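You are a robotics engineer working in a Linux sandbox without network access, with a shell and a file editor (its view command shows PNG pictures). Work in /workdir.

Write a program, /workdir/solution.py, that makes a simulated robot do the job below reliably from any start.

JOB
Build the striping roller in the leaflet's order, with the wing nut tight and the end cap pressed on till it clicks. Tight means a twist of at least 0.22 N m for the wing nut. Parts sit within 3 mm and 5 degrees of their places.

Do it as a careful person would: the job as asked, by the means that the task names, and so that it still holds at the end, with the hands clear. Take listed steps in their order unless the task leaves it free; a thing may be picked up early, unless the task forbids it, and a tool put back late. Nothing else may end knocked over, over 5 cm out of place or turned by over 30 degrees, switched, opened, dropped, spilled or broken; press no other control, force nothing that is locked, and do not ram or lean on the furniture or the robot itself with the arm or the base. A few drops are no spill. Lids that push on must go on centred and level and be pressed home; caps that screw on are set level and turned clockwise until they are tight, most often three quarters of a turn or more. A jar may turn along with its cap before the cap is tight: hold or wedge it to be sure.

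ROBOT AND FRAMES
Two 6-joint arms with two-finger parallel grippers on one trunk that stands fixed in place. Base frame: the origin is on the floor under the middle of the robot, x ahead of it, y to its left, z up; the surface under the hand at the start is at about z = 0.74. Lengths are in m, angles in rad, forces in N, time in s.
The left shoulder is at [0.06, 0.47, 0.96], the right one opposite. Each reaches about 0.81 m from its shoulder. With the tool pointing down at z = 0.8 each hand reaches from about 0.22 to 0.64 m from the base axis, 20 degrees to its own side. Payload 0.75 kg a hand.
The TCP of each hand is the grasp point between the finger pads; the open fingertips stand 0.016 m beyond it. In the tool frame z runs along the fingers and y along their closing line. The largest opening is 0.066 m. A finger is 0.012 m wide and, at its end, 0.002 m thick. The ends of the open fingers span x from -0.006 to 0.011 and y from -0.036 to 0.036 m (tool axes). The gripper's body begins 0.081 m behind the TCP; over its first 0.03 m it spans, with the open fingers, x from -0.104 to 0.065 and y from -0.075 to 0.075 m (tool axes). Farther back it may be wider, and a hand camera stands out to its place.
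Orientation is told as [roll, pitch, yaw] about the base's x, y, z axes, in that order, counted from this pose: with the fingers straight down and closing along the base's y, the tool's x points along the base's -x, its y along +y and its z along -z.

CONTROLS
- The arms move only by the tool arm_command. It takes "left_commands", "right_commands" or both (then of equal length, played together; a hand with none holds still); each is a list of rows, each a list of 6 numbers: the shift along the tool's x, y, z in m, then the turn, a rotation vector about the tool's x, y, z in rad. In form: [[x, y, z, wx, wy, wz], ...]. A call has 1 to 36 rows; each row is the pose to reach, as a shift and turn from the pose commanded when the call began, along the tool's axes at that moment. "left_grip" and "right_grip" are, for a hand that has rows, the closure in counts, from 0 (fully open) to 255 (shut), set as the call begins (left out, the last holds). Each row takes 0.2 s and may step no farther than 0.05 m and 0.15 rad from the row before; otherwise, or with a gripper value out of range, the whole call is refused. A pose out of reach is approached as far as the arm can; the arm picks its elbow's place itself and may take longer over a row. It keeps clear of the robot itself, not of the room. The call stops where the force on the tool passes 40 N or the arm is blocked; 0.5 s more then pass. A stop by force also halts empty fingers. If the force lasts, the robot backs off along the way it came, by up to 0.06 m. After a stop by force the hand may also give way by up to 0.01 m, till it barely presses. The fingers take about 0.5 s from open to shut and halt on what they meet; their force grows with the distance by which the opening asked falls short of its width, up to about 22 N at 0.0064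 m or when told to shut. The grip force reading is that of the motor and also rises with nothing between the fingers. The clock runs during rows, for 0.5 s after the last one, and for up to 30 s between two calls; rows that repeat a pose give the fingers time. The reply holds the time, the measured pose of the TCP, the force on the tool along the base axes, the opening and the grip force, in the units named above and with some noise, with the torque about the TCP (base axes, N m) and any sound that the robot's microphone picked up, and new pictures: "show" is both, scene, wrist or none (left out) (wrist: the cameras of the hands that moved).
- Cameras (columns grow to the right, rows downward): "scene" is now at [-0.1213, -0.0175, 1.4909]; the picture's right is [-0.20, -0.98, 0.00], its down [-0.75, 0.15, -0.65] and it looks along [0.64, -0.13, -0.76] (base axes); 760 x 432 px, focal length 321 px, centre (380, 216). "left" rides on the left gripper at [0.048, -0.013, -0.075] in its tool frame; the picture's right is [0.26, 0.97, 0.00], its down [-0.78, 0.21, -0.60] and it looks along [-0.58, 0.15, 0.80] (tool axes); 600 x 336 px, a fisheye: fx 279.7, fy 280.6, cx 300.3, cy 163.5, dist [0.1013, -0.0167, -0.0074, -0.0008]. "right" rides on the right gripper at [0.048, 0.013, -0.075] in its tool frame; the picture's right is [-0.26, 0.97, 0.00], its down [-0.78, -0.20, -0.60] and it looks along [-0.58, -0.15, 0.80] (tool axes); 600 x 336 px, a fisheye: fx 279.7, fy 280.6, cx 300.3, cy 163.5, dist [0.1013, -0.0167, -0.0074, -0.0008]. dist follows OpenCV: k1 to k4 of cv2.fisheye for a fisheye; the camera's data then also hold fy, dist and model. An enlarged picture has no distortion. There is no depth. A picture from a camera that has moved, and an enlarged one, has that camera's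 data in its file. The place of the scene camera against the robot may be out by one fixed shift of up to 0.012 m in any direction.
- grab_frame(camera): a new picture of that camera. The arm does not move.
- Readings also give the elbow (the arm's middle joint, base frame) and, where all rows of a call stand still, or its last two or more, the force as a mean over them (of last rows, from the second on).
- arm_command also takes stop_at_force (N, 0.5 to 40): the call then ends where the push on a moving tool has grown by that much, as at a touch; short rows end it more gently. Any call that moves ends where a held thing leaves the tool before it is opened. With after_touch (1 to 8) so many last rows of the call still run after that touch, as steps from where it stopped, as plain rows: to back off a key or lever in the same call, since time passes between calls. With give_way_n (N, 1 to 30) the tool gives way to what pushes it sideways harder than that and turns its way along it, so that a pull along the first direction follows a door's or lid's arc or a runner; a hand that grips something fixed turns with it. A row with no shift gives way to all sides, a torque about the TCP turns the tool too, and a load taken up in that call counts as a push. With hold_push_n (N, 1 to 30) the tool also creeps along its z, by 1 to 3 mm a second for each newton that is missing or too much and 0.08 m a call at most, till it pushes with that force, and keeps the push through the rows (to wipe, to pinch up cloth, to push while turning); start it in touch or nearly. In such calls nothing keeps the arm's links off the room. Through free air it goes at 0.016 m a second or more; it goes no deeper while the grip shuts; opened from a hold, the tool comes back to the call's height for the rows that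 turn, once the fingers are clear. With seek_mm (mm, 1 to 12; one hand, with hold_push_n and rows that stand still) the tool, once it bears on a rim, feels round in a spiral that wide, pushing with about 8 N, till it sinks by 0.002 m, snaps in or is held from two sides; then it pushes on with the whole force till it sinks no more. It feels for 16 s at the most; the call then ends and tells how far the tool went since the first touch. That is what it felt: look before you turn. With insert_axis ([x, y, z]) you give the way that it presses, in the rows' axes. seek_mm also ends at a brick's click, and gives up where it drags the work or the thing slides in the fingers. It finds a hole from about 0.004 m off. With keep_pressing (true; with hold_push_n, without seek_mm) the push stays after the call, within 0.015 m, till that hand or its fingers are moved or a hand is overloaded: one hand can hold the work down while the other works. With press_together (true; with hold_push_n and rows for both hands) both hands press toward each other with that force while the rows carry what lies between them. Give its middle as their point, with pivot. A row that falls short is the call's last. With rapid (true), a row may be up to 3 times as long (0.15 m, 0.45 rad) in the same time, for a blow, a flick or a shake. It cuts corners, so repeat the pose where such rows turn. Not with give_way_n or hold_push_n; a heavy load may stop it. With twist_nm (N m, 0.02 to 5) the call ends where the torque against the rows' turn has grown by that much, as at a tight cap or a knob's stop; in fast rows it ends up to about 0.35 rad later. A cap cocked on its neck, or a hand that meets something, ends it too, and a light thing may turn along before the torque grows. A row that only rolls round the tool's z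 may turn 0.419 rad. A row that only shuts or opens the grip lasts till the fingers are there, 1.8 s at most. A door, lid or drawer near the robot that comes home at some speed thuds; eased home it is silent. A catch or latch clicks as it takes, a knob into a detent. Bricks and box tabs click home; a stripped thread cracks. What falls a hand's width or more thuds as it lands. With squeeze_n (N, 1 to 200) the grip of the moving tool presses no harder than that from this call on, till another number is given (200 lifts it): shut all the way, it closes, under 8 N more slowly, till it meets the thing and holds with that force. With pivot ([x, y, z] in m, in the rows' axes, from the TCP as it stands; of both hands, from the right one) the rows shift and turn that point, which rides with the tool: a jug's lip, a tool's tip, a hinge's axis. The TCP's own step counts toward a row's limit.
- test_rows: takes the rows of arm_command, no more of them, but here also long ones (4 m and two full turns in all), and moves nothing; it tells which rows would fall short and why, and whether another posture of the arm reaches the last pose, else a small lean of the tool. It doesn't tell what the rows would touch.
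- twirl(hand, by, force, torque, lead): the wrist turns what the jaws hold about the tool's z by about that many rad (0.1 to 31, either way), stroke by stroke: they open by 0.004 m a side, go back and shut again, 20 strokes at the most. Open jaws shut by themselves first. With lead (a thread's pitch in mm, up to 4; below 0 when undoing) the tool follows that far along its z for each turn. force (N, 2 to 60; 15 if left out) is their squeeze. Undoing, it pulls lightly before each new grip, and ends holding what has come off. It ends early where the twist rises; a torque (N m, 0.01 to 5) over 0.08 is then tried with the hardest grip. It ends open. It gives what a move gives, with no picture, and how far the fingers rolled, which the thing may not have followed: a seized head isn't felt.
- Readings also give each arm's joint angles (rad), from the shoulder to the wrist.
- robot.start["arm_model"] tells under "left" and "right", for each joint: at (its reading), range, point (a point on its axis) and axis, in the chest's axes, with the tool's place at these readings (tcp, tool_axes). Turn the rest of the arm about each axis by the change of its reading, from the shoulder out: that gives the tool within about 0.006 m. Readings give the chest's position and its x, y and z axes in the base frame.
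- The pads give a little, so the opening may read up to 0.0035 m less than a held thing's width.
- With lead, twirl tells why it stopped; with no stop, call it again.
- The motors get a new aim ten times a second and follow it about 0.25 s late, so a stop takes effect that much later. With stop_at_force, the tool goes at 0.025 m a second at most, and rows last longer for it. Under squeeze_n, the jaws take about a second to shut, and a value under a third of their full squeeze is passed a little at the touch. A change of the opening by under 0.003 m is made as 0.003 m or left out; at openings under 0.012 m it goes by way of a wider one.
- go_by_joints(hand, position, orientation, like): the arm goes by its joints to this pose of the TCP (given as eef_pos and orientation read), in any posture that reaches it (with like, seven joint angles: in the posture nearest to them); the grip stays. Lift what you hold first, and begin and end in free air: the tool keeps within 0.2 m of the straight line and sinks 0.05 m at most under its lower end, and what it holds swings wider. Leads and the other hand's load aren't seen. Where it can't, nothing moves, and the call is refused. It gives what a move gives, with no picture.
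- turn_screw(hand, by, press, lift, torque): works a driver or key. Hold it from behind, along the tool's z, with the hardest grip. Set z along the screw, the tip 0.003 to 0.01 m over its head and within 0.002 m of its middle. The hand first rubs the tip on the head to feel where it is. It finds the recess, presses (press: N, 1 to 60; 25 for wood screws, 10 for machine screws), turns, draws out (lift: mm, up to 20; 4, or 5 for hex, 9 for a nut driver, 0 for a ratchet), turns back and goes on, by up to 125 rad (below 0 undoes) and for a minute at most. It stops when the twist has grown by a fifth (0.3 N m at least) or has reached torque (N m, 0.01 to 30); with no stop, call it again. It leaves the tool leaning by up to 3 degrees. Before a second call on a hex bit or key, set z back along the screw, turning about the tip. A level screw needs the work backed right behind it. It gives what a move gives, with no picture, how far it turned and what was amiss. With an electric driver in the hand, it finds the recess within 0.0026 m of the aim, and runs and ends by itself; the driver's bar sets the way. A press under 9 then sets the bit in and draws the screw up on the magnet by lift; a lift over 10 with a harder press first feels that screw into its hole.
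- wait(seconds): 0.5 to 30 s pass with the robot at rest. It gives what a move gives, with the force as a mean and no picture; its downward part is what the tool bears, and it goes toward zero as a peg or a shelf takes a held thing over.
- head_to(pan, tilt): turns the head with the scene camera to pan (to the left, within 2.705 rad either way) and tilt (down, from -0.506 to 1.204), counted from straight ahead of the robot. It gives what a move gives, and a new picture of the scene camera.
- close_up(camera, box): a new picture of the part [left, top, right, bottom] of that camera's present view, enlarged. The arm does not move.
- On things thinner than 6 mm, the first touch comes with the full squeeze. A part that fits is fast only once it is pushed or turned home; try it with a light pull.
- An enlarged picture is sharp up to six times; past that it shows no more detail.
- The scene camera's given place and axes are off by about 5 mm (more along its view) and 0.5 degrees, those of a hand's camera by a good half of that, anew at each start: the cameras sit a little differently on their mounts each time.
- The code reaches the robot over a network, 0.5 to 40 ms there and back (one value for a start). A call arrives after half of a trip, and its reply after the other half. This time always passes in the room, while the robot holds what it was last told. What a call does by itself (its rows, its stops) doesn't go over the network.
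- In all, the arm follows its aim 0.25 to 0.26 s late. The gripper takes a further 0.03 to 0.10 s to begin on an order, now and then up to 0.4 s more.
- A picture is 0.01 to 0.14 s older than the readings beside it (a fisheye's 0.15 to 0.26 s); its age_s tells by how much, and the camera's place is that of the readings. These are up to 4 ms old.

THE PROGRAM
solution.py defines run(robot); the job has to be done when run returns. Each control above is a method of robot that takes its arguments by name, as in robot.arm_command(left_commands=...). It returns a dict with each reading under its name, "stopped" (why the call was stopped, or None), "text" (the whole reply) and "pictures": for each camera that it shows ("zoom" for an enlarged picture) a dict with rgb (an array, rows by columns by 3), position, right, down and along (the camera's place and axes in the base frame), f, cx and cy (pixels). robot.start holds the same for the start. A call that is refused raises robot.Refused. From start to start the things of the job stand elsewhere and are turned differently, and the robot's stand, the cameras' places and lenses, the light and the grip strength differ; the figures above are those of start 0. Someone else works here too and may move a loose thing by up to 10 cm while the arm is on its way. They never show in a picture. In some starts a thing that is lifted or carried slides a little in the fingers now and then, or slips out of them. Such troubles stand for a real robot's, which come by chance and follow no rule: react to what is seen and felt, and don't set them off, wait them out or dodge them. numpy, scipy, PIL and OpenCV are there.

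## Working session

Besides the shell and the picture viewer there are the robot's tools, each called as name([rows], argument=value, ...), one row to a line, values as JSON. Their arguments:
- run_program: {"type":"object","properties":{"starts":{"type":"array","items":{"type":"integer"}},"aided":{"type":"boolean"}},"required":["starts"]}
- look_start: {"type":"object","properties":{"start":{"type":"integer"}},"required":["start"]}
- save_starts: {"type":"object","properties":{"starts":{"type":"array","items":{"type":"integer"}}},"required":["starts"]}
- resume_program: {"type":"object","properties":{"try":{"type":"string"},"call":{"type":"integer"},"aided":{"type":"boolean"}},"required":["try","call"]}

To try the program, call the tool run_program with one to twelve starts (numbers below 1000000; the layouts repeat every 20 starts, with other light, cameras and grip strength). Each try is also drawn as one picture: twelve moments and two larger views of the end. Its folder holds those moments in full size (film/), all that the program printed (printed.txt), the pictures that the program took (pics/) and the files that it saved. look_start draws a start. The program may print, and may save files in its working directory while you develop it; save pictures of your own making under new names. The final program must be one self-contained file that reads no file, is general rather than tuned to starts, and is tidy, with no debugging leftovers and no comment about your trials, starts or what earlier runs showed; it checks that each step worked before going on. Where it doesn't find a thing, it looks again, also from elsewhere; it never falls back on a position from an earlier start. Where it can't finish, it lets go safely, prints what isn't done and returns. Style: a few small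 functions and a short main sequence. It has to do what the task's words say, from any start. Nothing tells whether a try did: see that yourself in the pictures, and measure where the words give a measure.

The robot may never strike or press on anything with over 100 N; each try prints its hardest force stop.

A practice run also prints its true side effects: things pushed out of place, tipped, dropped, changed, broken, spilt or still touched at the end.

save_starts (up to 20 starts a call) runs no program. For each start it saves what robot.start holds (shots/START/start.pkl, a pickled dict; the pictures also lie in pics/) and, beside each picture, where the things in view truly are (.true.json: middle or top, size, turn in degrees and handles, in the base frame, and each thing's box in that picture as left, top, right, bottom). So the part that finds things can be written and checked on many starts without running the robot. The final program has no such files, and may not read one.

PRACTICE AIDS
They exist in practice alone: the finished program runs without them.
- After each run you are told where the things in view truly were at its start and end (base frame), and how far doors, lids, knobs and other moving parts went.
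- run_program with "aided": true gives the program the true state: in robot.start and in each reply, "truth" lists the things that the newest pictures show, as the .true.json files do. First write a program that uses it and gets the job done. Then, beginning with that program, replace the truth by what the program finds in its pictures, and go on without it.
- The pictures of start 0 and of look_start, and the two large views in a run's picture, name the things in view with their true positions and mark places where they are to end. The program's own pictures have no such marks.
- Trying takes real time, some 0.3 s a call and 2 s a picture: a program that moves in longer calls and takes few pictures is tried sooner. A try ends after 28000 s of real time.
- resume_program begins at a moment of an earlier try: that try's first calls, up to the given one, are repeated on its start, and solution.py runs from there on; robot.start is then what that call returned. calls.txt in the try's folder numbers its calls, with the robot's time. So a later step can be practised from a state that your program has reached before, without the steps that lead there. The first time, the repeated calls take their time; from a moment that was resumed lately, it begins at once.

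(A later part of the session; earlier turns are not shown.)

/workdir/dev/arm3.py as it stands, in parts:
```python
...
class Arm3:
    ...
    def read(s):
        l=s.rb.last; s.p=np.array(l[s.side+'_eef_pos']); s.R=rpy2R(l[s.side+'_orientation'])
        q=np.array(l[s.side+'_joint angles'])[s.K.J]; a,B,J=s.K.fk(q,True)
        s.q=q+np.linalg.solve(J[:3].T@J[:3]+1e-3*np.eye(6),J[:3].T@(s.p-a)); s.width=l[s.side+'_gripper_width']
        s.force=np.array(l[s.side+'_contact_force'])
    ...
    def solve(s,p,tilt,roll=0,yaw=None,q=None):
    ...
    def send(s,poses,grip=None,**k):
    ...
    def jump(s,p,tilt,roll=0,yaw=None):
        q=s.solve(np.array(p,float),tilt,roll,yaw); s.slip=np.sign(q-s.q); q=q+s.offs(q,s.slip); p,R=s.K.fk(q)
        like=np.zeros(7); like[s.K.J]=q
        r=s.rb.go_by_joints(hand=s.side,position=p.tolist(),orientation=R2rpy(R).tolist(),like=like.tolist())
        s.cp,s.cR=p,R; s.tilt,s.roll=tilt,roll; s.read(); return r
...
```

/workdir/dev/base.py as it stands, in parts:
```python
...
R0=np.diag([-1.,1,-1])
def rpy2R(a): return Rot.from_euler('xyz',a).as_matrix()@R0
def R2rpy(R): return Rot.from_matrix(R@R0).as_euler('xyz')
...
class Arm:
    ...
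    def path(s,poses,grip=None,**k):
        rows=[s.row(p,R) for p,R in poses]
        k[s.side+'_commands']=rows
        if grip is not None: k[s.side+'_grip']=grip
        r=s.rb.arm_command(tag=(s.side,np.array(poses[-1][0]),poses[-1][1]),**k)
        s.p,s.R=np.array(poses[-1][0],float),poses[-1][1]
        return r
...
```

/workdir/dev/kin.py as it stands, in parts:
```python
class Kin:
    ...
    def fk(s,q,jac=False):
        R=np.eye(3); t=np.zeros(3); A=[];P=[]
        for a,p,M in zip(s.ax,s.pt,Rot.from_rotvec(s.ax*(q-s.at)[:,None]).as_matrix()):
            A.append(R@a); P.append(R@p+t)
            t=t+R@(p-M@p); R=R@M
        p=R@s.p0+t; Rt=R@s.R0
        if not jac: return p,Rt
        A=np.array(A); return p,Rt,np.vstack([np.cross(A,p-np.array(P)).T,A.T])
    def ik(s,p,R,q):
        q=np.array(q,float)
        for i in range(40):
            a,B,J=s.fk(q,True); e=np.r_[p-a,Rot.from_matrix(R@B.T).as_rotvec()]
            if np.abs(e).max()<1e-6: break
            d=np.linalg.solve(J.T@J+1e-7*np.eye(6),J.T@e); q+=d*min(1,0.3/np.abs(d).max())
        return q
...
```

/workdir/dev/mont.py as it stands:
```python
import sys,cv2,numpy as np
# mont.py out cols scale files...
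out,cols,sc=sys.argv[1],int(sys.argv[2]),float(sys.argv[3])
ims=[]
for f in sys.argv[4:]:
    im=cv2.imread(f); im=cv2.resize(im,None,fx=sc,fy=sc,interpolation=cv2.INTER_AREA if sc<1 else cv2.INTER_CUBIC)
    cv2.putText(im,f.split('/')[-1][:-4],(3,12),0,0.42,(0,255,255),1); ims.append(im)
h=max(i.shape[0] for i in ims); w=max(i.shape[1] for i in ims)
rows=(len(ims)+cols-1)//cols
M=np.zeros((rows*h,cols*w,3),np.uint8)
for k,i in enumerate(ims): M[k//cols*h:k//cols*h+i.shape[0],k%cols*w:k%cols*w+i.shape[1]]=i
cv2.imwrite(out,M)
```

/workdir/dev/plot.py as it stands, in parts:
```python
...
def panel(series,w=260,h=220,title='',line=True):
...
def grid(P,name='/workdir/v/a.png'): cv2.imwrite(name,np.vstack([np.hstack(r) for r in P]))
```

run_program(starts=[0], aided=true)

```text
start 0: the program ran to its end; ended at 96 s after 120 calls; force stops 0; side effects: none; picture: runs/013_start0/film.png
truly, at the start (base frame, m): end disc middle [0.541, 0.181, 0.756], turned -135.0 degrees; narrow foam ring middle [0.658, 0.191, 0.757], turned -135.0 degrees; short spacer middle [0.59, 0.23, 0.756], turned -135.0 degrees; narrow foam ring middle [0.714, 0.248, 0.757], turned -135.0 degrees; long spacer middle [0.336, -0.025, 0.76], turned -135.0 degrees; wide foam ring middle [0.318, -0.148, 0.765], turned -135.0 degrees; long spacer middle [0.29, -0.071, 0.76], turned -135.0 degrees; narrow foam ring middle [0.375, -0.092, 0.757], turned -135.0 degrees; short spacer middle [0.636, 0.276, 0.756], turned -135.0 degrees; narrow foam ring middle [0.689, 0.329, 0.757], turned -135.0 degrees; end disc middle [0.385, 0.025, 0.756], turned -135.0 degrees; wing nut middle [0.488, 0.127, 0.76], turned -135.0 degrees; end cap middle [0.431, 0.071, 0.76], turned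 -135.0 degrees; roller frame middle [0.541, -0.102, 0.84], turned -135.0 degrees; roller parts board middle [0.544, 0.021, 0.789], turned -135.0 degrees
truly, at the end (base frame, m): end disc middle [0.67, -0.052, 0.756], turned -72.0 degrees; narrow foam ring middle [0.605, -0.038, 0.769], turned -157.0 degrees; short spacer middle [0.671, -0.075, 0.762], turned -154.0 degrees; narrow foam ring middle [0.714, 0.248, 0.757], turned -135.0 degrees; long spacer middle [0.336, -0.025, 0.76], turned -135.0 degrees; wide foam ring middle [0.318, -0.148, 0.765], turned -135.0 degrees; long spacer middle [0.29, -0.071, 0.76], turned -135.0 degrees; narrow foam ring middle [0.375, -0.092, 0.757], turned -135.0 degrees; short spacer middle [0.636, 0.276, 0.756], turned -135.0 degrees; narrow foam ring middle [0.689, 0.329, 0.757], turned -135.0 degrees; end disc middle [0.385, 0.025, 0.756], turned -135.0 degrees; wing nut middle [0.488, 0.127, 0.76], turned -135.0 degrees; end cap middle [0.431, 0.071, 0.76], turned -135.0 degrees; roller frame middle [0.541, -0.102, 0.84], turned -135.0 degrees; roller parts board middle [0.544, 0.021, 0.789], turned -135.0 degrees; striping roller leaflet middle [0.938, -0.013, 0.873], turned -141.0 degrees
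0 end disc width 0.0321 21.7 err [-0.4141 -0.0751 -0.7   ]
  held [0.544, 0.184, 0.816] 0 [0.5362 0.1825 0.8334]
  e [-3.1 -3.4 -4. ] 0 [ 0.602  -0.0353  0.9548]
  e [-0.1 -1.4  3. ] 0 [ 0.5993 -0.0373  0.9477]
  e [-0.1  0.6 -1. ] 0 [ 0.5991 -0.0389  0.9512]
  down 1 [ 0.8 -0.2 -3.6] [ 2.7 -0.9  3.1] [0.608, -0.039, 0.931] 0 [0.541, -0.102, 0.84]
  down 2 [ 0.2 -0.8 -3.4] [ 15.7 -13.8   0.2] [0.607, -0.04, 0.931] 1 [0.541, -0.102, 0.84]
  down 3 [ 0.  -0.8 -3.4] [ 7.5 -6.7 -0.8] [0.607, -0.04, 0.931] 1 [0.541, -0.102, 0.84]
  down 4 [ 1.6 -2.1 -3.5] [ 7.9 -8.5  9. ] [0.609, -0.041, 0.931] 2 [0.541, -0.103, 0.84]
  down 5 [ 0.1 -0.5 -3.3] [ 13.3 -12.9   3.4] [0.607, -0.04, 0.931] 2 [0.541, -0.102, 0.84]
   >> 37 ['heard: thud']
  let go []
1 narrow foam ring width 0.0441 21.8 err [-0.0689  0.886  -0.5   ]
  held [0.66, 0.198, 0.816] 0 [0.6547 0.1967 0.8321]
  e [-2.1 -5.4 -4.5] 1 [ 0.6032 -0.035   0.9554]
  e [-1.1 -0.4  0.5] 1 [ 0.6018 -0.0402  0.9502]
  e [-0.1  1.6 -2.5] 1 [ 0.6006 -0.0415  0.9529]
  e [ 1.9 -1.4  3.5] 1 [ 0.5989 -0.0391  0.9473]
  e [-0.1 -1.4  2.5] 1 [ 0.6013 -0.0389  0.9485]
  down 1 [-0.7 -0.4 -3.2] [ 15.9 -14.3  -0.7] [0.606, -0.039, 0.93] 1 [0.541, -0.102, 0.84]
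  down 2 [-0.8  0.3 -7.2] [ 11.5 -11.7  -2.3] [0.606, -0.039, 0.926] 1 [0.541, -0.102, 0.84]
  down 3 [ -1.3   1.1 -16.3] [-11.9  11.1  -1.3] [0.605, -0.038, 0.917] 1 [0.541, -0.102, 0.84]
  down 4 [ -0.6   0.6 -15.4] [-12.7  11.3  -0.6] [0.606, -0.038, 0.918] 1 [0.541, -0.102, 0.84]
  down 5 [  0.2  -0.2 -14.6] [-7.   5.7  0.2] [0.607, -0.039, 0.919] 1 [0.542, -0.102, 0.84]
  let go [(0.769, 'narrow foam ring', [0.605, -0.038], 0)]
2 short spacer width 0.0216 22.1 err [-0.6452 -1.0625 -1.2   ]
  held [0.593, 0.232, 0.816] 0 [0.5853 0.2303 0.8327]
  e [-2.1 -3.4 -1.5] 2 [ 0.6014 -0.0351  0.955 ]
  e [-0.1  0.6  0.5] 2 [ 0.5996 -0.0385  0.9525]
  down 1 [ 0.6 -1.7 -2.1] [ 7.3 -7.5  7.8] [0.608, -0.04, 0.932] 2 [0.542, -0.102, 0.84]
  down 2 [-0.2 -1.  -2. ] [ 12.  -11.4  -0.6] [0.607, -0.04, 0.932] 2 [0.541, -0.102, 0.84]
  down 3 [ 0.3 -1.4 -1.8] [10.8 -9.8  5.4] [0.608, -0.04, 0.932] 2 [0.542, -0.102, 0.84]
  down 4 [-0.1 -1.  -1.8] [ 13.6 -13.4   2.8] [0.608, -0.04, 0.932] 2 [0.541, -0.102, 0.84]
  down 5 [ 0.7 -1.8 -2.8] [-8.8  6.6  7. ] [0.608, -0.04, 0.932] 2 [0.541, -0.102, 0.84]
   >> 116 ['heard: thud']
  let go [(0.769, 'narrow foam ring', [0.605, -0.038], 0)]
```

```bash
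cd /workdir; r=runs/013_start0; python3 dev/mont.py v/a.png 5 0.6 $r/0_[bdefg].png $r/1_[bdefg].png $r/2_[bdefg].png
```

```text
(no output)
```

View /workdir/v/a.png

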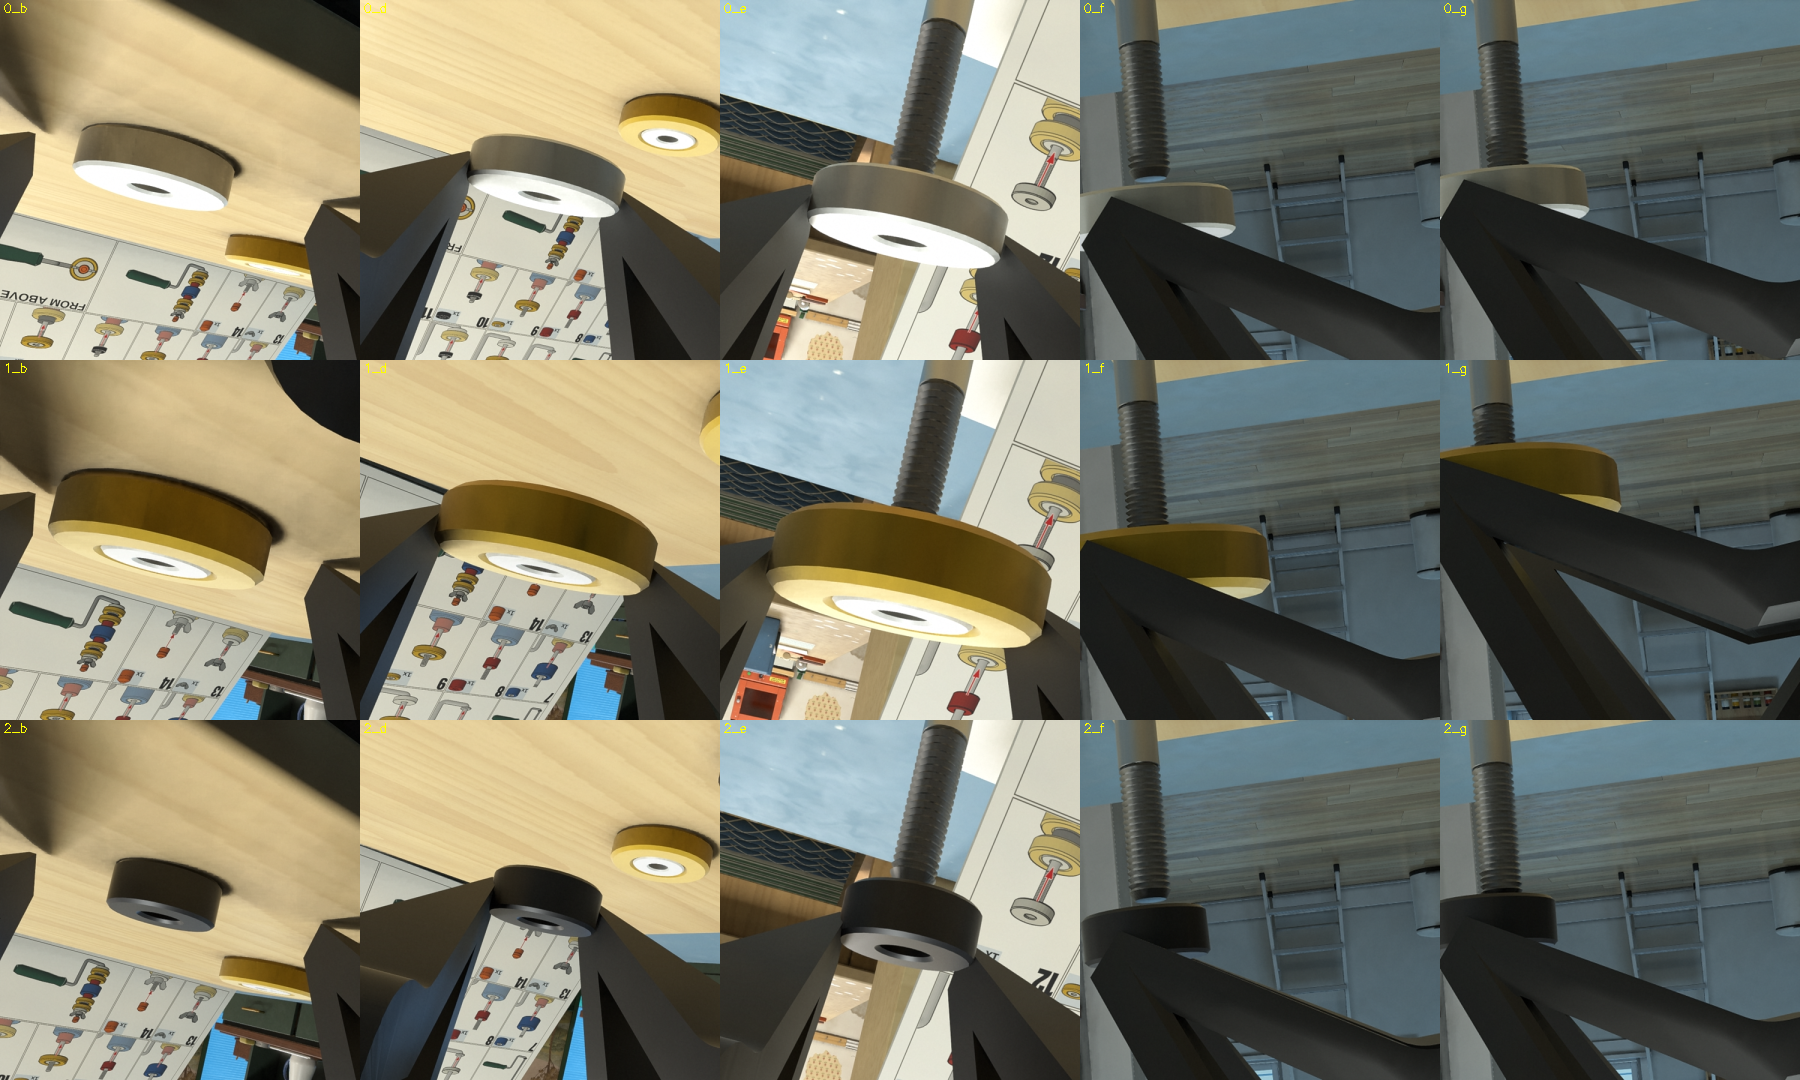

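```bash
cd /workdir; tail -n 30 dev/e3.py dev/e4.py dev/e5.py; head -c 1500 runs/013_start0/calls.txt
```

```text
==> dev/e3.py <==
def run(robot):
    rb=Log(robot); L=Arm(rb,'left'); Rr=Arm(rb,'right')
    Rr.joints([0.30,-0.30,1.05],aim(0,0)); L.joints([0.45,0.30,1.0],aim(-20,10))
    p0,Ra=L.p.copy(),L.R.copy()
    for j in range(3):
        for s in list(range(1,41)):
            L.path([(p0,Ra@Rot.from_rotvec(np.eye(3)[j]*s*0.002).as_matrix())])
        L.path([(p0,Ra)])
    for j in range(3):
        for s in list(range(1,41)):
            L.path([(p0+np.eye(3)[j]*s*0.0004,Ra)])
        L.path([(p0,Ra)])
    rb.dump()

==> dev/e4.py <==
def run(robot):
    rb=Log(robot); L=Arm(rb,'left'); Rr=Arm(rb,'right')
    Rr.joints([0.30,-0.30,1.05],aim(0,0)); L.joints([0.45,0.30,1.0],aim(-20,10))
    K=Kin(robot.start,'left')
    q0=K.ik(L.p,L.R,np.array(rb.last['left_joint angles'])[K.J])
    dq=np.array([0.015,0.05,-0.04,0.03,-0.03,0.03])
    T=[0.5,1,1,0.85,0.7,0.55,0.4,0.25,0.15,0.08,0.03,0,0]
    for j in (3,4,5):
        for s in range(20):
            q=q0.copy(); q[j]+=0.0012*s
            L.path([K.fk(q+dq*t) for t in T])
    for s in range(15):
        L.path([K.fk(q+dq*t) for t in T])
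    rb.dump()

==> dev/e5.py <==
def both(rb,L,Rr,PL,PR,**k):
    r=rb.arm_command(left_commands=[L.row(*x) for x in PL],right_commands=[Rr.row(*x) for x in PR],tag=('both',PL,PR),**k)
    L.p,L.R=PL[-1]; Rr.p,Rr.R=PR[-1]
    return r
def run(robot):
    rb=Log(robot)
    try: main(robot,rb)
    finally: rb.dump()
def main(robot,rb):
    rng=np.random.default_rng(int(robot.start['left_eef_pos'][0]*1e4))
    L=Arm(rb,'left'); Rr=Arm(rb,'right')
    Rr.joints([0.38,-0.22,1.05],aim(38,30)); L.joints([0.42,0.30,1.05],aim(-25,30))
    KL,KR=Kin(robot.start,'left'),Kin(robot.start,'right')
    for i in range(16):
        T=[]
        for A,K,lo,hi,sh in ((L,KL,[0.35,0.12,0.86],[0.62,0.30,1.02],0.47),(Rr,KR,[0.25,-0.25,0.90],[0.42,-0.12,1.02],-0.47)):
            while True:
                p=rng.uniform(lo,hi); az=np.degrees(np.arctan2(p[1]-sh,p[0]-0.06))+rng.uniform(-20,20)
                R=aim(az,rng.uniform(0,55),rng.uniform(-10,10))
                w=p-0.2*R[:,2]-[0.06,sh,0.96]
                if np.linalg.norm(w)<0.585: break
            q0=K.ik(A.p,A.R,np.array(rb.last[A.side+'_joint angles'])[K.J]); q=q0
            for t in np.linspace(0,1,8): q=K.ik(A.p+(p-A.p)*t,A.R@Rot.from_rotvec(Rot.from_matrix(A.R.T@R).as_rotvec()*t).as_matrix(),q)
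            s=rng.choice([-1,1],6)*np.array([0.015,0.06,0.04,0.025,0.025,0.025])
            T.append([K.fk(q0+(q-s-q0)*t) for t in np.arange(1,19)/18]+[K.fk(q-s*t) for t in (0.7,0.45,0.25,0.1,0,0)])
        try: both(rb,L,Rr,*T,show='wrist')
        except robot.Refused: pass
1 2.1 s go_by_joints
2 4.7 s go_by_joints
3 5.9 s head_to
4 5.9 s grab_frame
5 7.6 s arm_command
6 10.2 s arm_command
7 10.2 s close_up
8 11.7 s arm_command
9 12.6 s arm_command
10 12.7 s close_up
11 14.4 s arm_command
12 14.4 s close_up
13 16.2 s arm_command
14 16.2 s close_up
15 18.3 s arm_command
16 21.2 s arm_command
17 21.3 s grab_frame
18 22.8 s arm_command
19 22.8 s grab_frame
20 23.9 s arm_command
21 23.9 s grab_frame
22 24.0 s close_up
23 24.0 s grab_frame
24 24.1 s close_up
25 25.2 s arm_command
26 25.2 s grab_frame
27 26.3 s arm_command
28 26.4 s grab_frame
29 27.9 s arm_command
30 27.9 s grab_frame
31 29.4 s arm_command
32 29.4 s grab_frame
33 31.0 s arm_command
34 31.0 s grab_frame
35 31.0 s grab_frame
36 31.0 s close_up
37 32.6 s arm_command
38 32.6 s grab_frame
39 32.6 s close_up
40 32.7 s grab_frame
41 34.4 s arm_command
42 34.4 s grab_frame
43 36.8 s arm_command
44 39.3 s arm_command
45 39.3 s close_up
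46 40.8 s arm_command
47 41.8 s arm_command
48 41.8 s close_up
49 43.5 s arm_command
50 43.5 s close_up
51 45.3 s arm_command
52 45.3 s close_up
53 47.5 s arm_command
54 50.4 s arm_command
55 50.4 s grab_frame
56 51.9 s arm_command
57 52.0 s grab_frame
58 53.1 s arm_command
59 53.1 s grab_frame
60 54.2 s arm_command
61 54.2 s grab_frame
62 55.8 s arm_command
63 55.8 s grab_frame
64 56.7 s arm_command
65 56.7 s close_up
66 56.8 s grab_frame
67 56.8 s close_up
68 57.9 s arm_command
69 58.0 s grab_frame
70 58.9 s arm_command
71 58.9 s grab_frame
72 60.0 s arm_comm
```

```bash
cd /workdir; cat > /tmp/a.py <<'E'
import sys; sys.path.insert(0,'dev')
exec(open('dev/base.py').read()); exec(open('dev/kin.py').read()); from plot import *
st,log=pickle.load(open('runs/007_start1/log.pkl','rb')); print(len(log))
K=Kin(st,'left'); C=[];M=[]
for n,k,r,t in log[2:]:
    q=np.array(r['left_joint angles'])[K.J]
    C.append(K.ik(t[1],t[2],q)); M.append(K.ik(np.array(r['left_eef_pos']),rpy2R(r['left_orientation']),q))
C=np.array(C);M=np.array(M)
P=[]
for s in range(6):
    sl=slice(41*s,41*s+40)
    P.append([panel([(np.arange(40),1000*(C[sl,j]-C[sl,j][0])),(np.arange(40),1000*(M[sl,j]-C[sl,j][0]))],h=150,title=f's{s} j{j}') for j in range(6)])
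grid(P)
E
python3 /tmp/a.py
```

```text
107Traceback (most recent call last):
  File "/tmp/a.py", line 12, in <module>
    P.append([panel([(np.arange(40),1000*(C[sl,j]-C[sl,j][0])),(np.arange(40),1000*(M[sl,j]-C[sl,j][0]))],h=150,title=f's{s} j{j}') for j in range(6)])
                                                  ~~~~~~~^^^
IndexError: index 0 is out of bounds for axis 0 with size 0
```

View /workdir/v/a.png

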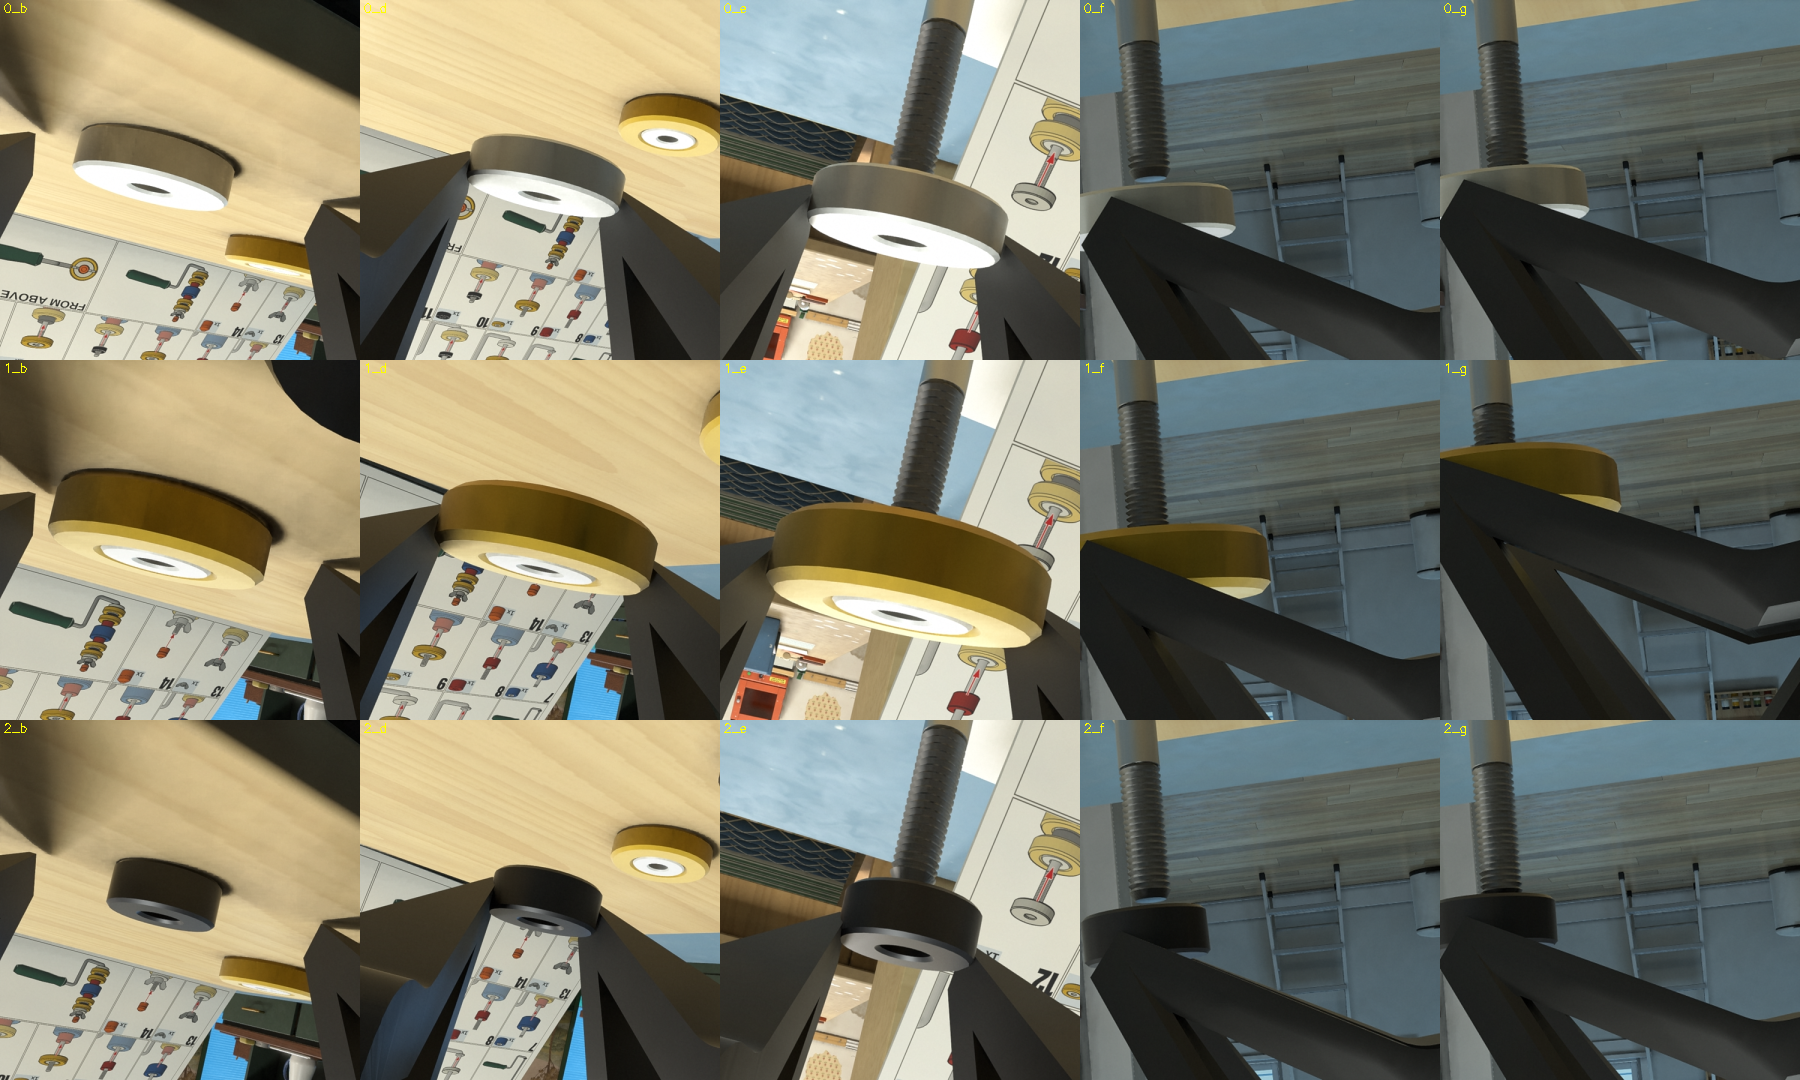

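```bash
cd /workdir; wc -l runs/00[5-9]*/calls.txt; f=$(grep -l "s\*0.0004" runs/*/solution.py); echo $f; sed -i "s#runs/007_start1#$(dirname $f)#" /tmp/a.py; python3 /tmp/a.py
```

```text
  389 runs/005_start0/calls.txt
  248 runs/006_start1/calls.txt
  107 runs/007_start1/calls.txt
   77 runs/008_start1/calls.txt
   16 runs/009_start0/calls.txt
   12 runs/009_start1/calls.txt
    6 runs/009_start2/calls.txt
  855 total
runs/006_start1/solution.py
248
```

View /workdir/v/a.png

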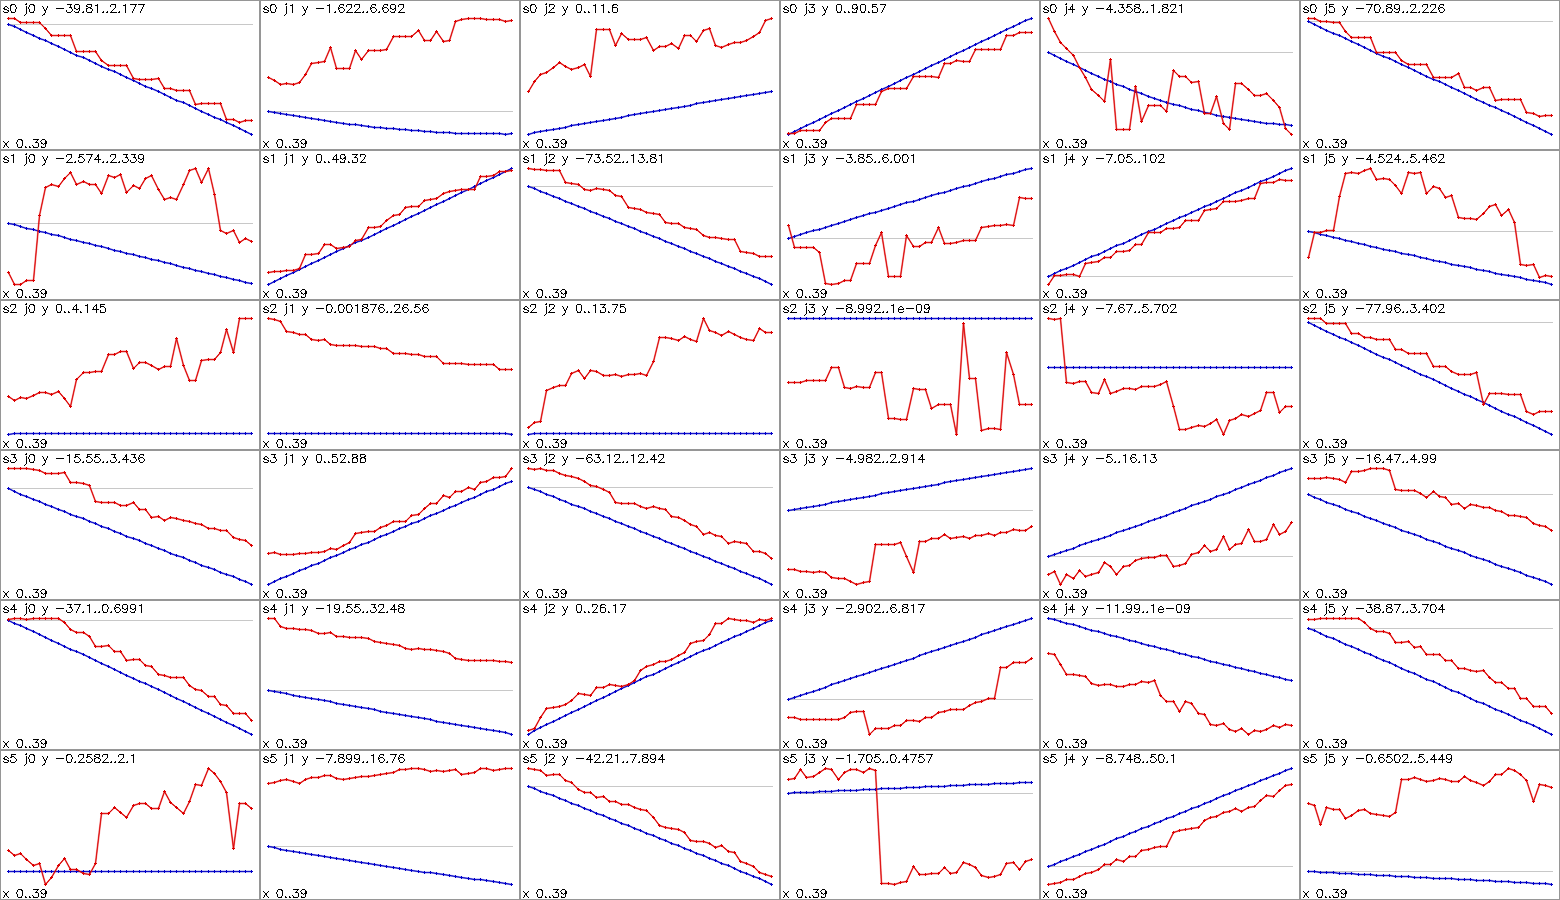

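```bash
cd /workdir; cat > /tmp/b.py <<'E'
import sys; sys.path.insert(0,'dev')
exec(open('dev/base.py').read()); exec(open('dev/kin.py').read())
st,log=pickle.load(open('runs/006_start1/log.pkl','rb'))
np.set_printoptions(precision=1,floatmode='fixed')
for s in (0,2):
  for n,k,r,t in log[2+41*s:2+41*s+40]:
    c=R2rpy(t[2]); m=np.array(r['left_orientation']); print(c*1000,m*1000,(np.array(r['left_eef_pos'])-t[1])*1000, np.array(r['left_joint angles'])[[0,1,3,4,5,6]]*1000)
  print()
E
python3 /tmp/b.py
```

```text
[  -2.0 -174.5 -349.1] [  -2.0 -166.0 -349.0] [-1.6 -0.3 -2.5] [ 417.0  124.0 1634.0  -10.0 1218.0   70.0]
[  -4.0 -174.5 -349.1] [  -2.0 -166.0 -349.0] [-1.7 -0.3 -2.7] [ 417.0  124.0 1634.0  -10.0 1218.0   70.0]
[  -6.0 -174.5 -349.1] [  -4.0 -166.0 -349.0] [-1.7 -0.1 -2.8] [ 417.0  124.0 1634.0   -9.0 1218.0   68.0]
[  -8.0 -174.5 -349.1] [  -4.0 -166.0 -349.0] [-1.7 -0.1 -2.9] [ 417.0  126.0 1634.0   -9.0 1218.0   68.0]
[ -10.0 -174.5 -349.1] [  -4.0 -166.0 -349.0] [-1.7  0.0 -3.0] [ 417.0  126.0 1634.0   -9.0 1218.0   68.0]
[ -12.0 -174.5 -349.1] [  -4.0 -166.0 -349.0] [-1.7  0.0 -3.2] [ 417.0  126.0 1634.0   -9.0 1218.0   68.0]
[ -14.0 -174.5 -349.1] [  -9.0 -166.0 -351.0] [-1.6 -0.3 -3.3] [ 414.0  126.0 1635.0   -2.0 1216.0   63.0]
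[ -16.0 -174.5 -349.1] [ -12.0 -166.0 -351.0] [-1.2  0.0 -3.5] [ 412.0  126.0 1635.0    2.0 1216.0   58.0]
[ -18.0 -174.5 -349.1] [ -12.0 -166.0 -351.0] [-1.2  0.0 -3.6] [ 412.0  126.0 1635.0    2.0 1216.0   58.0]
[ -20.0 -174.5 -349.1] [ -12.0 -166.0 -351.0] [-1.2  0.0 -3.7] [ 410.0  126.0 1635.0    2.0 1216.0   58.0]
[ -22.0 -174.5 -349.1] [ -12.0 -164.0 -351.0] [-1.3  0.0 -3.8] [ 410.0  126.0 1635.0    2.0 1216.0   58.0]
[ -24.0 -174.5 -349.1] [ -21.0 -164.0 -351.0] [-1.6  0.6 -4.6] [ 407.0  126.0 1639.0   12.0 1213.0   51.0]
[ -26.0 -174.5 -349.1] [ -21.0 -164.0 -351.0] [-1.6  0.6 -4.6] [ 407.0  126.0 1639.0   12.0 1213.0   49.0]
[ -28.0 -174.5 -349.1] [ -21.0 -164.0 -351.0] [-1.6  0.6 -4.6] [ 407.0  126.0 1639.0   12.0 1215.0   49.0]
[ -30.0 -174.5 -349.1] [ -21.0 -162.0 -351.0] [-1.6  0.6 -4.7] [ 407.0  127.0 1637.0   12.0 1215.0   49.0]
[ -32.0 -174.5 -349.1] [ -30.0 -163.0 -349.0] [-1.7  0.2 -4.7] [ 403.0  127.0 1637.0   23.0 1215.0   44.0]
[ -34.0 -174.5 -349.1] [ -32.0 -162.0 -349.0] [-1.6  0.4 -4.8] [ 401.0  127.0 1637.0   24.0 1215.0   42.0]
[ -36.0 -174.5 -349.1] [ -32.0 -162.0 -349.0] [-1.6  0.4 -4.8] [ 401.0  127.0 1637.0   24.0 1215.0   42.0]
[ -38.0 -174.5 -349.1] [ -32.0 -162.0 -349.0] [-1.6  0.4 -4.8] [ 401.0  127.0 1637.0   24.0 1215.0   42.0]
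[ -40.0 -174.5 -349.1] [ -32.0 -162.0 -349.0] [-1.6  0.4 -4.9] [ 401.0  127.0 1637.0   24.0 1215.0   42.0]
[ -42.0 -174.5 -349.1] [ -40.0 -160.0 -349.0] [-1.5  0.7 -4.9] [ 396.0  127.0 1637.0   35.0 1215.0   33.0]
[ -44.0 -174.5 -349.1] [ -40.0 -160.0 -349.0] [-1.5  0.8 -5.0] [ 396.0  127.0 1637.0   35.0 1215.0   33.0]
[ -46.0 -174.5 -349.1] [ -40.0 -160.0 -349.0] [-1.5  0.8 -5.0] [ 396.0  127.0 1637.0   35.0 1215.0   33.0]
[ -48.0 -174.5 -349.1] [ -40.0 -160.0 -349.0] [-1.5  0.8 -5.1] [ 396.0  127.0 1637.0   35.0 1215.0   33.0]
[ -50.0 -174.5 -349.1] [ -40.0 -160.0 -347.0] [-1.4  0.7 -5.1] [ 396.0  127.0 1639.0   35.0 1215.0   33.0]
[ -52.0 -174.5 -349.1] [ -49.0 -161.0 -349.0] [-1.6  0.2 -5.1] [ 393.0  127.0 1637.0   45.0 1215.0   26.0]
[ -54.0 -174.5 -349.1] [ -49.0 -161.0 -349.0] [-1.6  0.2 -5.1] [ 393.0  127.0 1637.0   45.0 1215.0   26.0]
[ -56.0 -174.5 -349.1] [ -51.0 -160.0 -349.0] [-1.6  0.2 -5.2] [ 393.0  127.0 1639.0   45.0 1215.0   26.0]
[ -58.0 -174.5 -349.1] [ -51.0 -161.0 -347.0] [-1.6  0.2 -5.2] [ 393.0  127.0 1639.0   45.0 1215.0   26.0]
[ -60.0 -174.5 -349.1] [ -51.0 -161.0 -347.0] [-1.6  0.2 -5.3] [ 393.0  129.0 1639.0   45.0 1215.0   26.0]
[ -62.0 -174.5 -349.1] [ -59.0 -159.0 -347.0] [-1.4  0.5 -5.3] [ 387.0  129.0 1639.0   56.0 1215.0   17.0]
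[ -64.0 -174.5 -349.1] [ -59.0 -159.0 -347.0] [-1.4  0.4 -5.3] [ 387.0  129.0 1639.0   58.0 1215.0   17.0]
[ -66.0 -174.5 -349.1] [ -59.0 -159.0 -347.0] [-1.4  0.4 -5.4] [ 387.0  129.0 1639.0   58.0 1215.0   17.0]
[ -68.0 -174.5 -349.1] [ -59.0 -159.0 -347.0] [-1.4  0.4 -5.5] [ 387.0  129.0 1639.0   58.0 1215.0   17.0]
[ -70.0 -174.5 -349.1] [ -59.0 -159.0 -347.0] [-1.4  0.4 -5.5] [ 387.0  129.0 1639.0   58.0 1215.0   17.0]
[ -72.0 -174.5 -349.1] [ -68.0 -159.0 -346.0] [-1.2  0.8 -5.4] [ 380.0  129.0 1639.0   68.0 1215.0   10.0]
[ -74.0 -174.5 -349.1] [ -68.0 -159.0 -346.0] [-1.2  0.9 -5.5] [ 380.0  129.0 1639.0   68.0 1215.0   10.0]
[ -76.0 -174.5 -349.1] [ -70.0 -159.0 -346.0] [-1.2  0.9 -5.6] [ 380.0  129.0 1639.0   68.0 1215.0   10.0]
[ -78.0 -174.5 -349.1] [ -70.0 -159.0 -346.0] [-1.4  0.7 -5.9] [ 380.0  129.0 1639.0   68.0 1215.0   10.0]
[ -80.0 -174.5 -349.1] [ -70.0 -159.0 -346.0] [-1.4  0.7 -6.0] [ 380.0  129.0 1639.0   68.0 1215.0   10.0]

[   0.4 -174.5 -351.1] [   7.0 -142.0 -351.0] [ -0.2   0.5 -11.7] [ 417.0  148.0 1628.0  -17.0 1223.0   72.0]
[   0.7 -174.5 -353.1] [   7.0 -142.0 -351.0] [ -0.3   0.6 -11.7] [ 417.0  148.0 1630.0  -17.0 1223.0   72.0]
[   1.1 -174.5 -355.2] [   7.0 -142.0 -351.0] [ -0.4   0.6 -11.6] [ 417.0  148.0 1630.0  -17.0 1223.0   72.0]
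[   1.4 -174.5 -357.2] [   7.0 -148.0 -355.0] [  0.0   0.4 -11.6] [ 417.0  145.0 1634.0  -17.0 1216.0   68.0]
[   1.8 -174.5 -359.2] [   7.0 -148.0 -355.0] [ -0.1   0.4 -11.6] [ 417.0  145.0 1634.0  -17.0 1215.0   68.0]
[   2.1 -174.5 -361.3] [   7.0 -148.0 -355.0] [ -0.2   0.4 -11.5] [ 417.0  145.0 1635.0  -17.0 1215.0   68.0]
[   2.5 -174.5 -363.3] [   7.0 -148.0 -355.0] [ -0.2   0.4 -11.5] [ 417.0  145.0 1635.0  -17.0 1215.0   68.0]
[   2.8 -174.5 -365.3] [   7.0 -149.0 -362.0] [ -0.4   0.3 -11.4] [ 417.0  143.0 1635.0  -16.0 1215.0   61.0]
[   3.2 -174.5 -367.3] [   7.0 -149.0 -362.0] [ -0.5   0.3 -11.4] [ 417.0  143.0 1635.0  -16.0 1215.0   61.0]
[   3.5 -174.5 -369.4] [   9.0 -148.0 -365.0] [ -0.4   0.7 -11.3] [ 417.0  143.0 1635.0  -17.0 1215.0   58.0]
[   3.9 -174.5 -371.4] [   9.0 -150.0 -365.0] [ -0.3   0.8 -11.0] [ 417.0  143.0 1635.0  -17.0 1215.0   58.0]
[   4.2 -174.5 -373.4] [   9.0 -150.0 -367.0] [ -0.5   0.4 -10.9] [ 419.0  143.0 1635.0  -19.0 1215.0   58.0]
[   4.6 -174.5 -375.5] [   9.0 -150.0 -367.0] [ -0.5   0.3 -10.8] [ 419.0  143.0 1635.0  -19.0 1215.0   58.0]
[   4.9 -174.5 -377.5] [   9.0 -150.0 -367.0] [ -0.5   0.3 -10.8] [ 419.0  143.0 1635.0  -19.0 1215.0   58.0]
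[   5.3 -174.5 -379.5] [   9.0 -150.0 -374.0] [ -0.6   0.1 -10.8] [ 419.0  143.0 1635.0  -17.0 1215.0   49.0]
[   5.6 -174.4 -381.6] [   9.0 -150.0 -374.0] [ -0.6   0.1 -10.7] [ 419.0  141.0 1635.0  -17.0 1215.0   49.0]
[   6.0 -174.4 -383.6] [  13.0 -150.0 -379.0] [ -0.5   0.5 -10.7] [ 419.0  141.0 1637.0  -19.0 1215.0   45.0]
[   6.3 -174.4 -385.6] [  13.0 -150.0 -379.0] [ -0.5   0.5 -10.7] [ 419.0  141.0 1637.0  -19.0 1215.0   45.0]
[   6.7 -174.4 -387.7] [  13.0 -150.0 -379.0] [ -0.6   0.5 -10.6] [ 419.0  141.0 1637.0  -19.0 1215.0   45.0]
[   7.1 -174.4 -389.7] [  13.0 -150.0 -379.0] [ -0.6   0.5 -10.5] [ 419.0  141.0 1637.0  -19.0 1215.0   45.0]
[   7.4 -174.4 -391.7] [  12.0 -152.0 -387.0] [ -0.6   0.3 -10.5] [ 419.0  141.0 1637.0  -17.0 1215.0   38.0]
[   7.8 -174.4 -393.7] [  12.0 -152.0 -387.0] [ -0.8   0.3 -11.3] [ 419.0  141.0 1641.0  -17.0 1211.0   37.0]
[   8.1 -174.3 -395.8] [  12.0 -152.0 -387.0] [ -0.8   0.3 -11.3] [ 419.0  141.0 1641.0  -17.0 1210.0   37.0]
[   8.5 -174.3 -397.8] [  14.0 -152.0 -391.0] [ -0.7   0.6 -11.2] [ 419.0  140.0 1641.0  -19.0 1210.0   33.0]
[   8.8 -174.3 -399.8] [  14.0 -152.0 -393.0] [ -0.7   0.6 -11.1] [ 419.0  140.0 1641.0  -19.0 1210.0   33.0]
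[   9.2 -174.3 -401.9] [  14.0 -152.0 -393.0] [ -0.8   0.6 -11.1] [ 419.0  140.0 1641.0  -19.0 1210.0   33.0]
[   9.5 -174.3 -403.9] [  14.0 -152.0 -393.0] [ -0.8   0.6 -11.0] [ 419.0  140.0 1641.0  -21.0 1211.0   33.0]
[   9.9 -174.3 -405.9] [  16.0 -152.0 -393.0] [ -0.8   0.6 -10.9] [ 419.0  140.0 1641.0  -21.0 1211.0   33.0]
[  10.2 -174.2 -408.0] [  11.0 -152.0 -412.0] [ -1.7  -0.3 -11.1] [ 419.0  140.0 1641.0  -12.0 1211.0   12.0]
[  10.6 -174.2 -410.0] [  14.0 -152.0 -405.0] [ -1.2   0.6 -10.7] [ 419.0  140.0 1641.0  -17.0 1211.0   19.0]
[  10.9 -174.2 -412.0] [  14.0 -152.0 -405.0] [ -1.2   0.6 -10.6] [ 419.0  140.0 1641.0  -17.0 1211.0   19.0]
[  11.3 -174.2 -414.1] [  18.0 -152.0 -407.0] [ -1.0   1.0 -10.5] [ 419.0  140.0 1641.0  -21.0 1211.0   17.0]
[  11.6 -174.1 -416.1] [  18.0 -152.0 -408.0] [ -1.1   1.0 -10.5] [ 419.0  138.0 1641.0  -21.0 1211.0   16.0]
[  12.0 -174.1 -418.1] [  18.0 -152.0 -408.0] [ -1.1   1.0 -10.4] [ 419.0  138.0 1641.0  -21.0 1211.0   16.0]
[  12.3 -174.1 -420.1] [  18.0 -152.0 -408.0] [ -1.1   0.9 -10.3] [ 419.0  138.0 1641.0  -21.0 1211.0   16.0]
[  12.7 -174.1 -422.2] [  14.0 -150.0 -419.0] [ -2.0  -0.3 -10.3] [ 421.0  138.0 1641.0  -14.0 1213.0    5.0]
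[  13.0 -174.1 -424.2] [  16.0 -150.0 -421.0] [ -1.7   0.3 -10.3] [ 421.0  138.0 1641.0  -17.0 1213.0    5.0]
[  13.4 -174.0 -426.2] [  18.0 -152.0 -421.0] [ -1.7   0.2 -10.2] [ 421.0  138.0 1641.0  -17.0 1213.0    5.0]
[  13.7 -174.0 -428.3] [  18.0 -152.0 -421.0] [ -1.7   0.2 -10.0] [ 421.0  138.0 1639.0  -17.0 1213.0    5.0]
[  14.1 -174.0 -430.3] [  18.0 -152.0 -421.0] [ -1.7   0.2 -10.0] [ 421.0  138.0 1639.0  -17.0 1213.0    5.0]
```

```bash
cd /workdir; cat > /tmp/b.py <<'E'
import sys; sys.path.insert(0,'dev')
exec(open('dev/base.py').read()); exec(open('dev/kin.py').read())
st,log=pickle.load(open('runs/006_start1/log.pkl','rb'))
L=[x for s in range(3) for x in log[2+41*s:2+41*s+40]]
Rc=np.array([x[3][2] for x in L]); Rm=np.array([rpy2R(x[2]['left_orientation']) for x in L])
rv=lambda R:Rot.from_matrix(R).as_rotvec()
E=np.array([rv(m@c.T) for m,c in zip(Rm,Rc)])
def q(v,s): return np.round(v/s)*s
def svd(M): U,_,V=np.linalg.svd(M); return U@V
def gs(R,a,b,s):
    A=q(R[:,a],s); A/=np.linalg.norm(A); B=q(R[:,b],s); B-=A*(A@B); B/=np.linalg.norm(B); M=np.zeros((3,3)); M[:,a]=A; M[:,b]=B; c=3-a-b; M[:,c]=np.cross(M[:,(c+1)%3],M[:,(c+2)%3]); return M
Hs={}
for s in (0.01,0.005,np.radians(0.5)):
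    Hs[f'rpy{s:.4f}']=lambda R,s=s:rpy2R(q(R2rpy(R),s))
    for o in ('xyz','XYZ','zyz','ZYZ','yxz','YXZ','zxy','ZXY','ZXZ','xzy','yzx'):
        Hs[f'e{o}{s:.4f}']=lambda R,s=s,o=o:Rot.from_euler(o,q(Rot.from_matrix(R).as_euler(o),s)).as_matrix()
        Hs[f'f{o}{s:.4f}']=lambda R,s=s,o=o:Rot.from_euler(o,q(Rot.from_matrix(R@R0).as_euler(o),s)).as_matrix()@R0
    Hs[f'rv0{s:.4f}']=lambda R,s=s:Rot.from_rotvec(q(rv(R@R0),s)).as_matrix()@R0
    Hs[f'rv{s:.4f}']=lambda R,s=s:Rot.from_rotvec(q(rv(R),s)).as_matrix()
    Hs[f'quat{s:.4f}']=lambda R,s=s:Rot.from_quat(q(Rot.from_matrix(R).as_quat(),s)).as_matrix()
    Hs[f'svd{s:.4f}']=lambda R,s=s:svd(q(R,s))
    for a in range(3):
        for b in range(3):
            if a!=b: Hs[f'gs{a}{b}{s:.4f}']=lambda R,s=s,a=a,b=b:gs(R,a,b,s)
out=[]
keep=np.array([i for i in range(119) if i%40!=39])
for n,h in Hs.items():
    P=np.array([rv(h(c)@c.T) for c in Rc]); a=np.diff(P,axis=0)[keep].ravel(); b=np.diff(E,axis=0)[keep].ravel()
    out.append((round(np.corrcoef(a,b)[0,1],3),n))
print(sorted(out)[::-1][:10])
E
python3 /tmp/b.py 2>&1 | tail -3
```

```text
[(np.float64(0.218), 'fxzy0.0100'), (np.float64(0.212), 'fyzx0.0100'), (np.float64(0.136), 'exzy0.0100'), (np.float64(0.122), 'fyxz0.0087'), (np.float64(0.122), 'fZXY0.0087'), (np.float64(0.122), 'eyxz0.0087'), (np.float64(0.122), 'eZXY0.0087'), (np.float64(0.116), 'gs210.0100'), (np.float64(0.106), 'svd0.0100'), (np.float64(0.101), 'rv0.0050')]
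```

```bash
cd /workdir/dev; cat > e8.py <<'E'
def gj(rb,L,q,tag):
    p,R=L.K.fk(q); like=np.zeros(7); like[L.K.J]=q
    r=rb.go_by_joints(hand=L.side,position=p.tolist(),orientation=R2rpy(R).tolist(),like=like.tolist(),tag=(tag,q.copy())); L.cp,L.cR=p,R; L.read()
def main(rb):
    L=Arm3(rb,'left'); Rr=Arm3(rb,'right')
    Rr.jump([0.35,-0.3,1.0],20); L.jump([0.58,-0.01,0.98],56)
    q0=L.solve(np.array([0.635,-0.005,0.96]),57); q=q0.copy()
    for j,d in ((3,0.002),(4,0.002),(1,0.001),(0,0.001)):
        q=q0.copy(); gj(rb,L,q-np.eye(6)[j]*0.05,'pre')
        for i in range(16): q[j]+=d; gj(rb,L,q,'j%d'%j)
    for j,d in ((3,0.002),(4,0.002),(1,0.001),(0,0.001)):
        q=q0.copy(); gj(rb,L,q-np.eye(6)[j]*0.05,'pre')
        for i in range(16):
            q[j]+=d; L.send([L.K.fk(q+np.eye(6)[5]*a) for a in (0.03,-0.03,0.03,0)]); rb.log[-1]=rb.log[-1][:3]+(('d%d'%j,q.copy()),)
    print([r['clock'] for n,k,r,t in rb.log[:10]])
E
cat base.py kin.py arm3.py t1.py e8.py > ../solution.py
```

```text
(no output)
```

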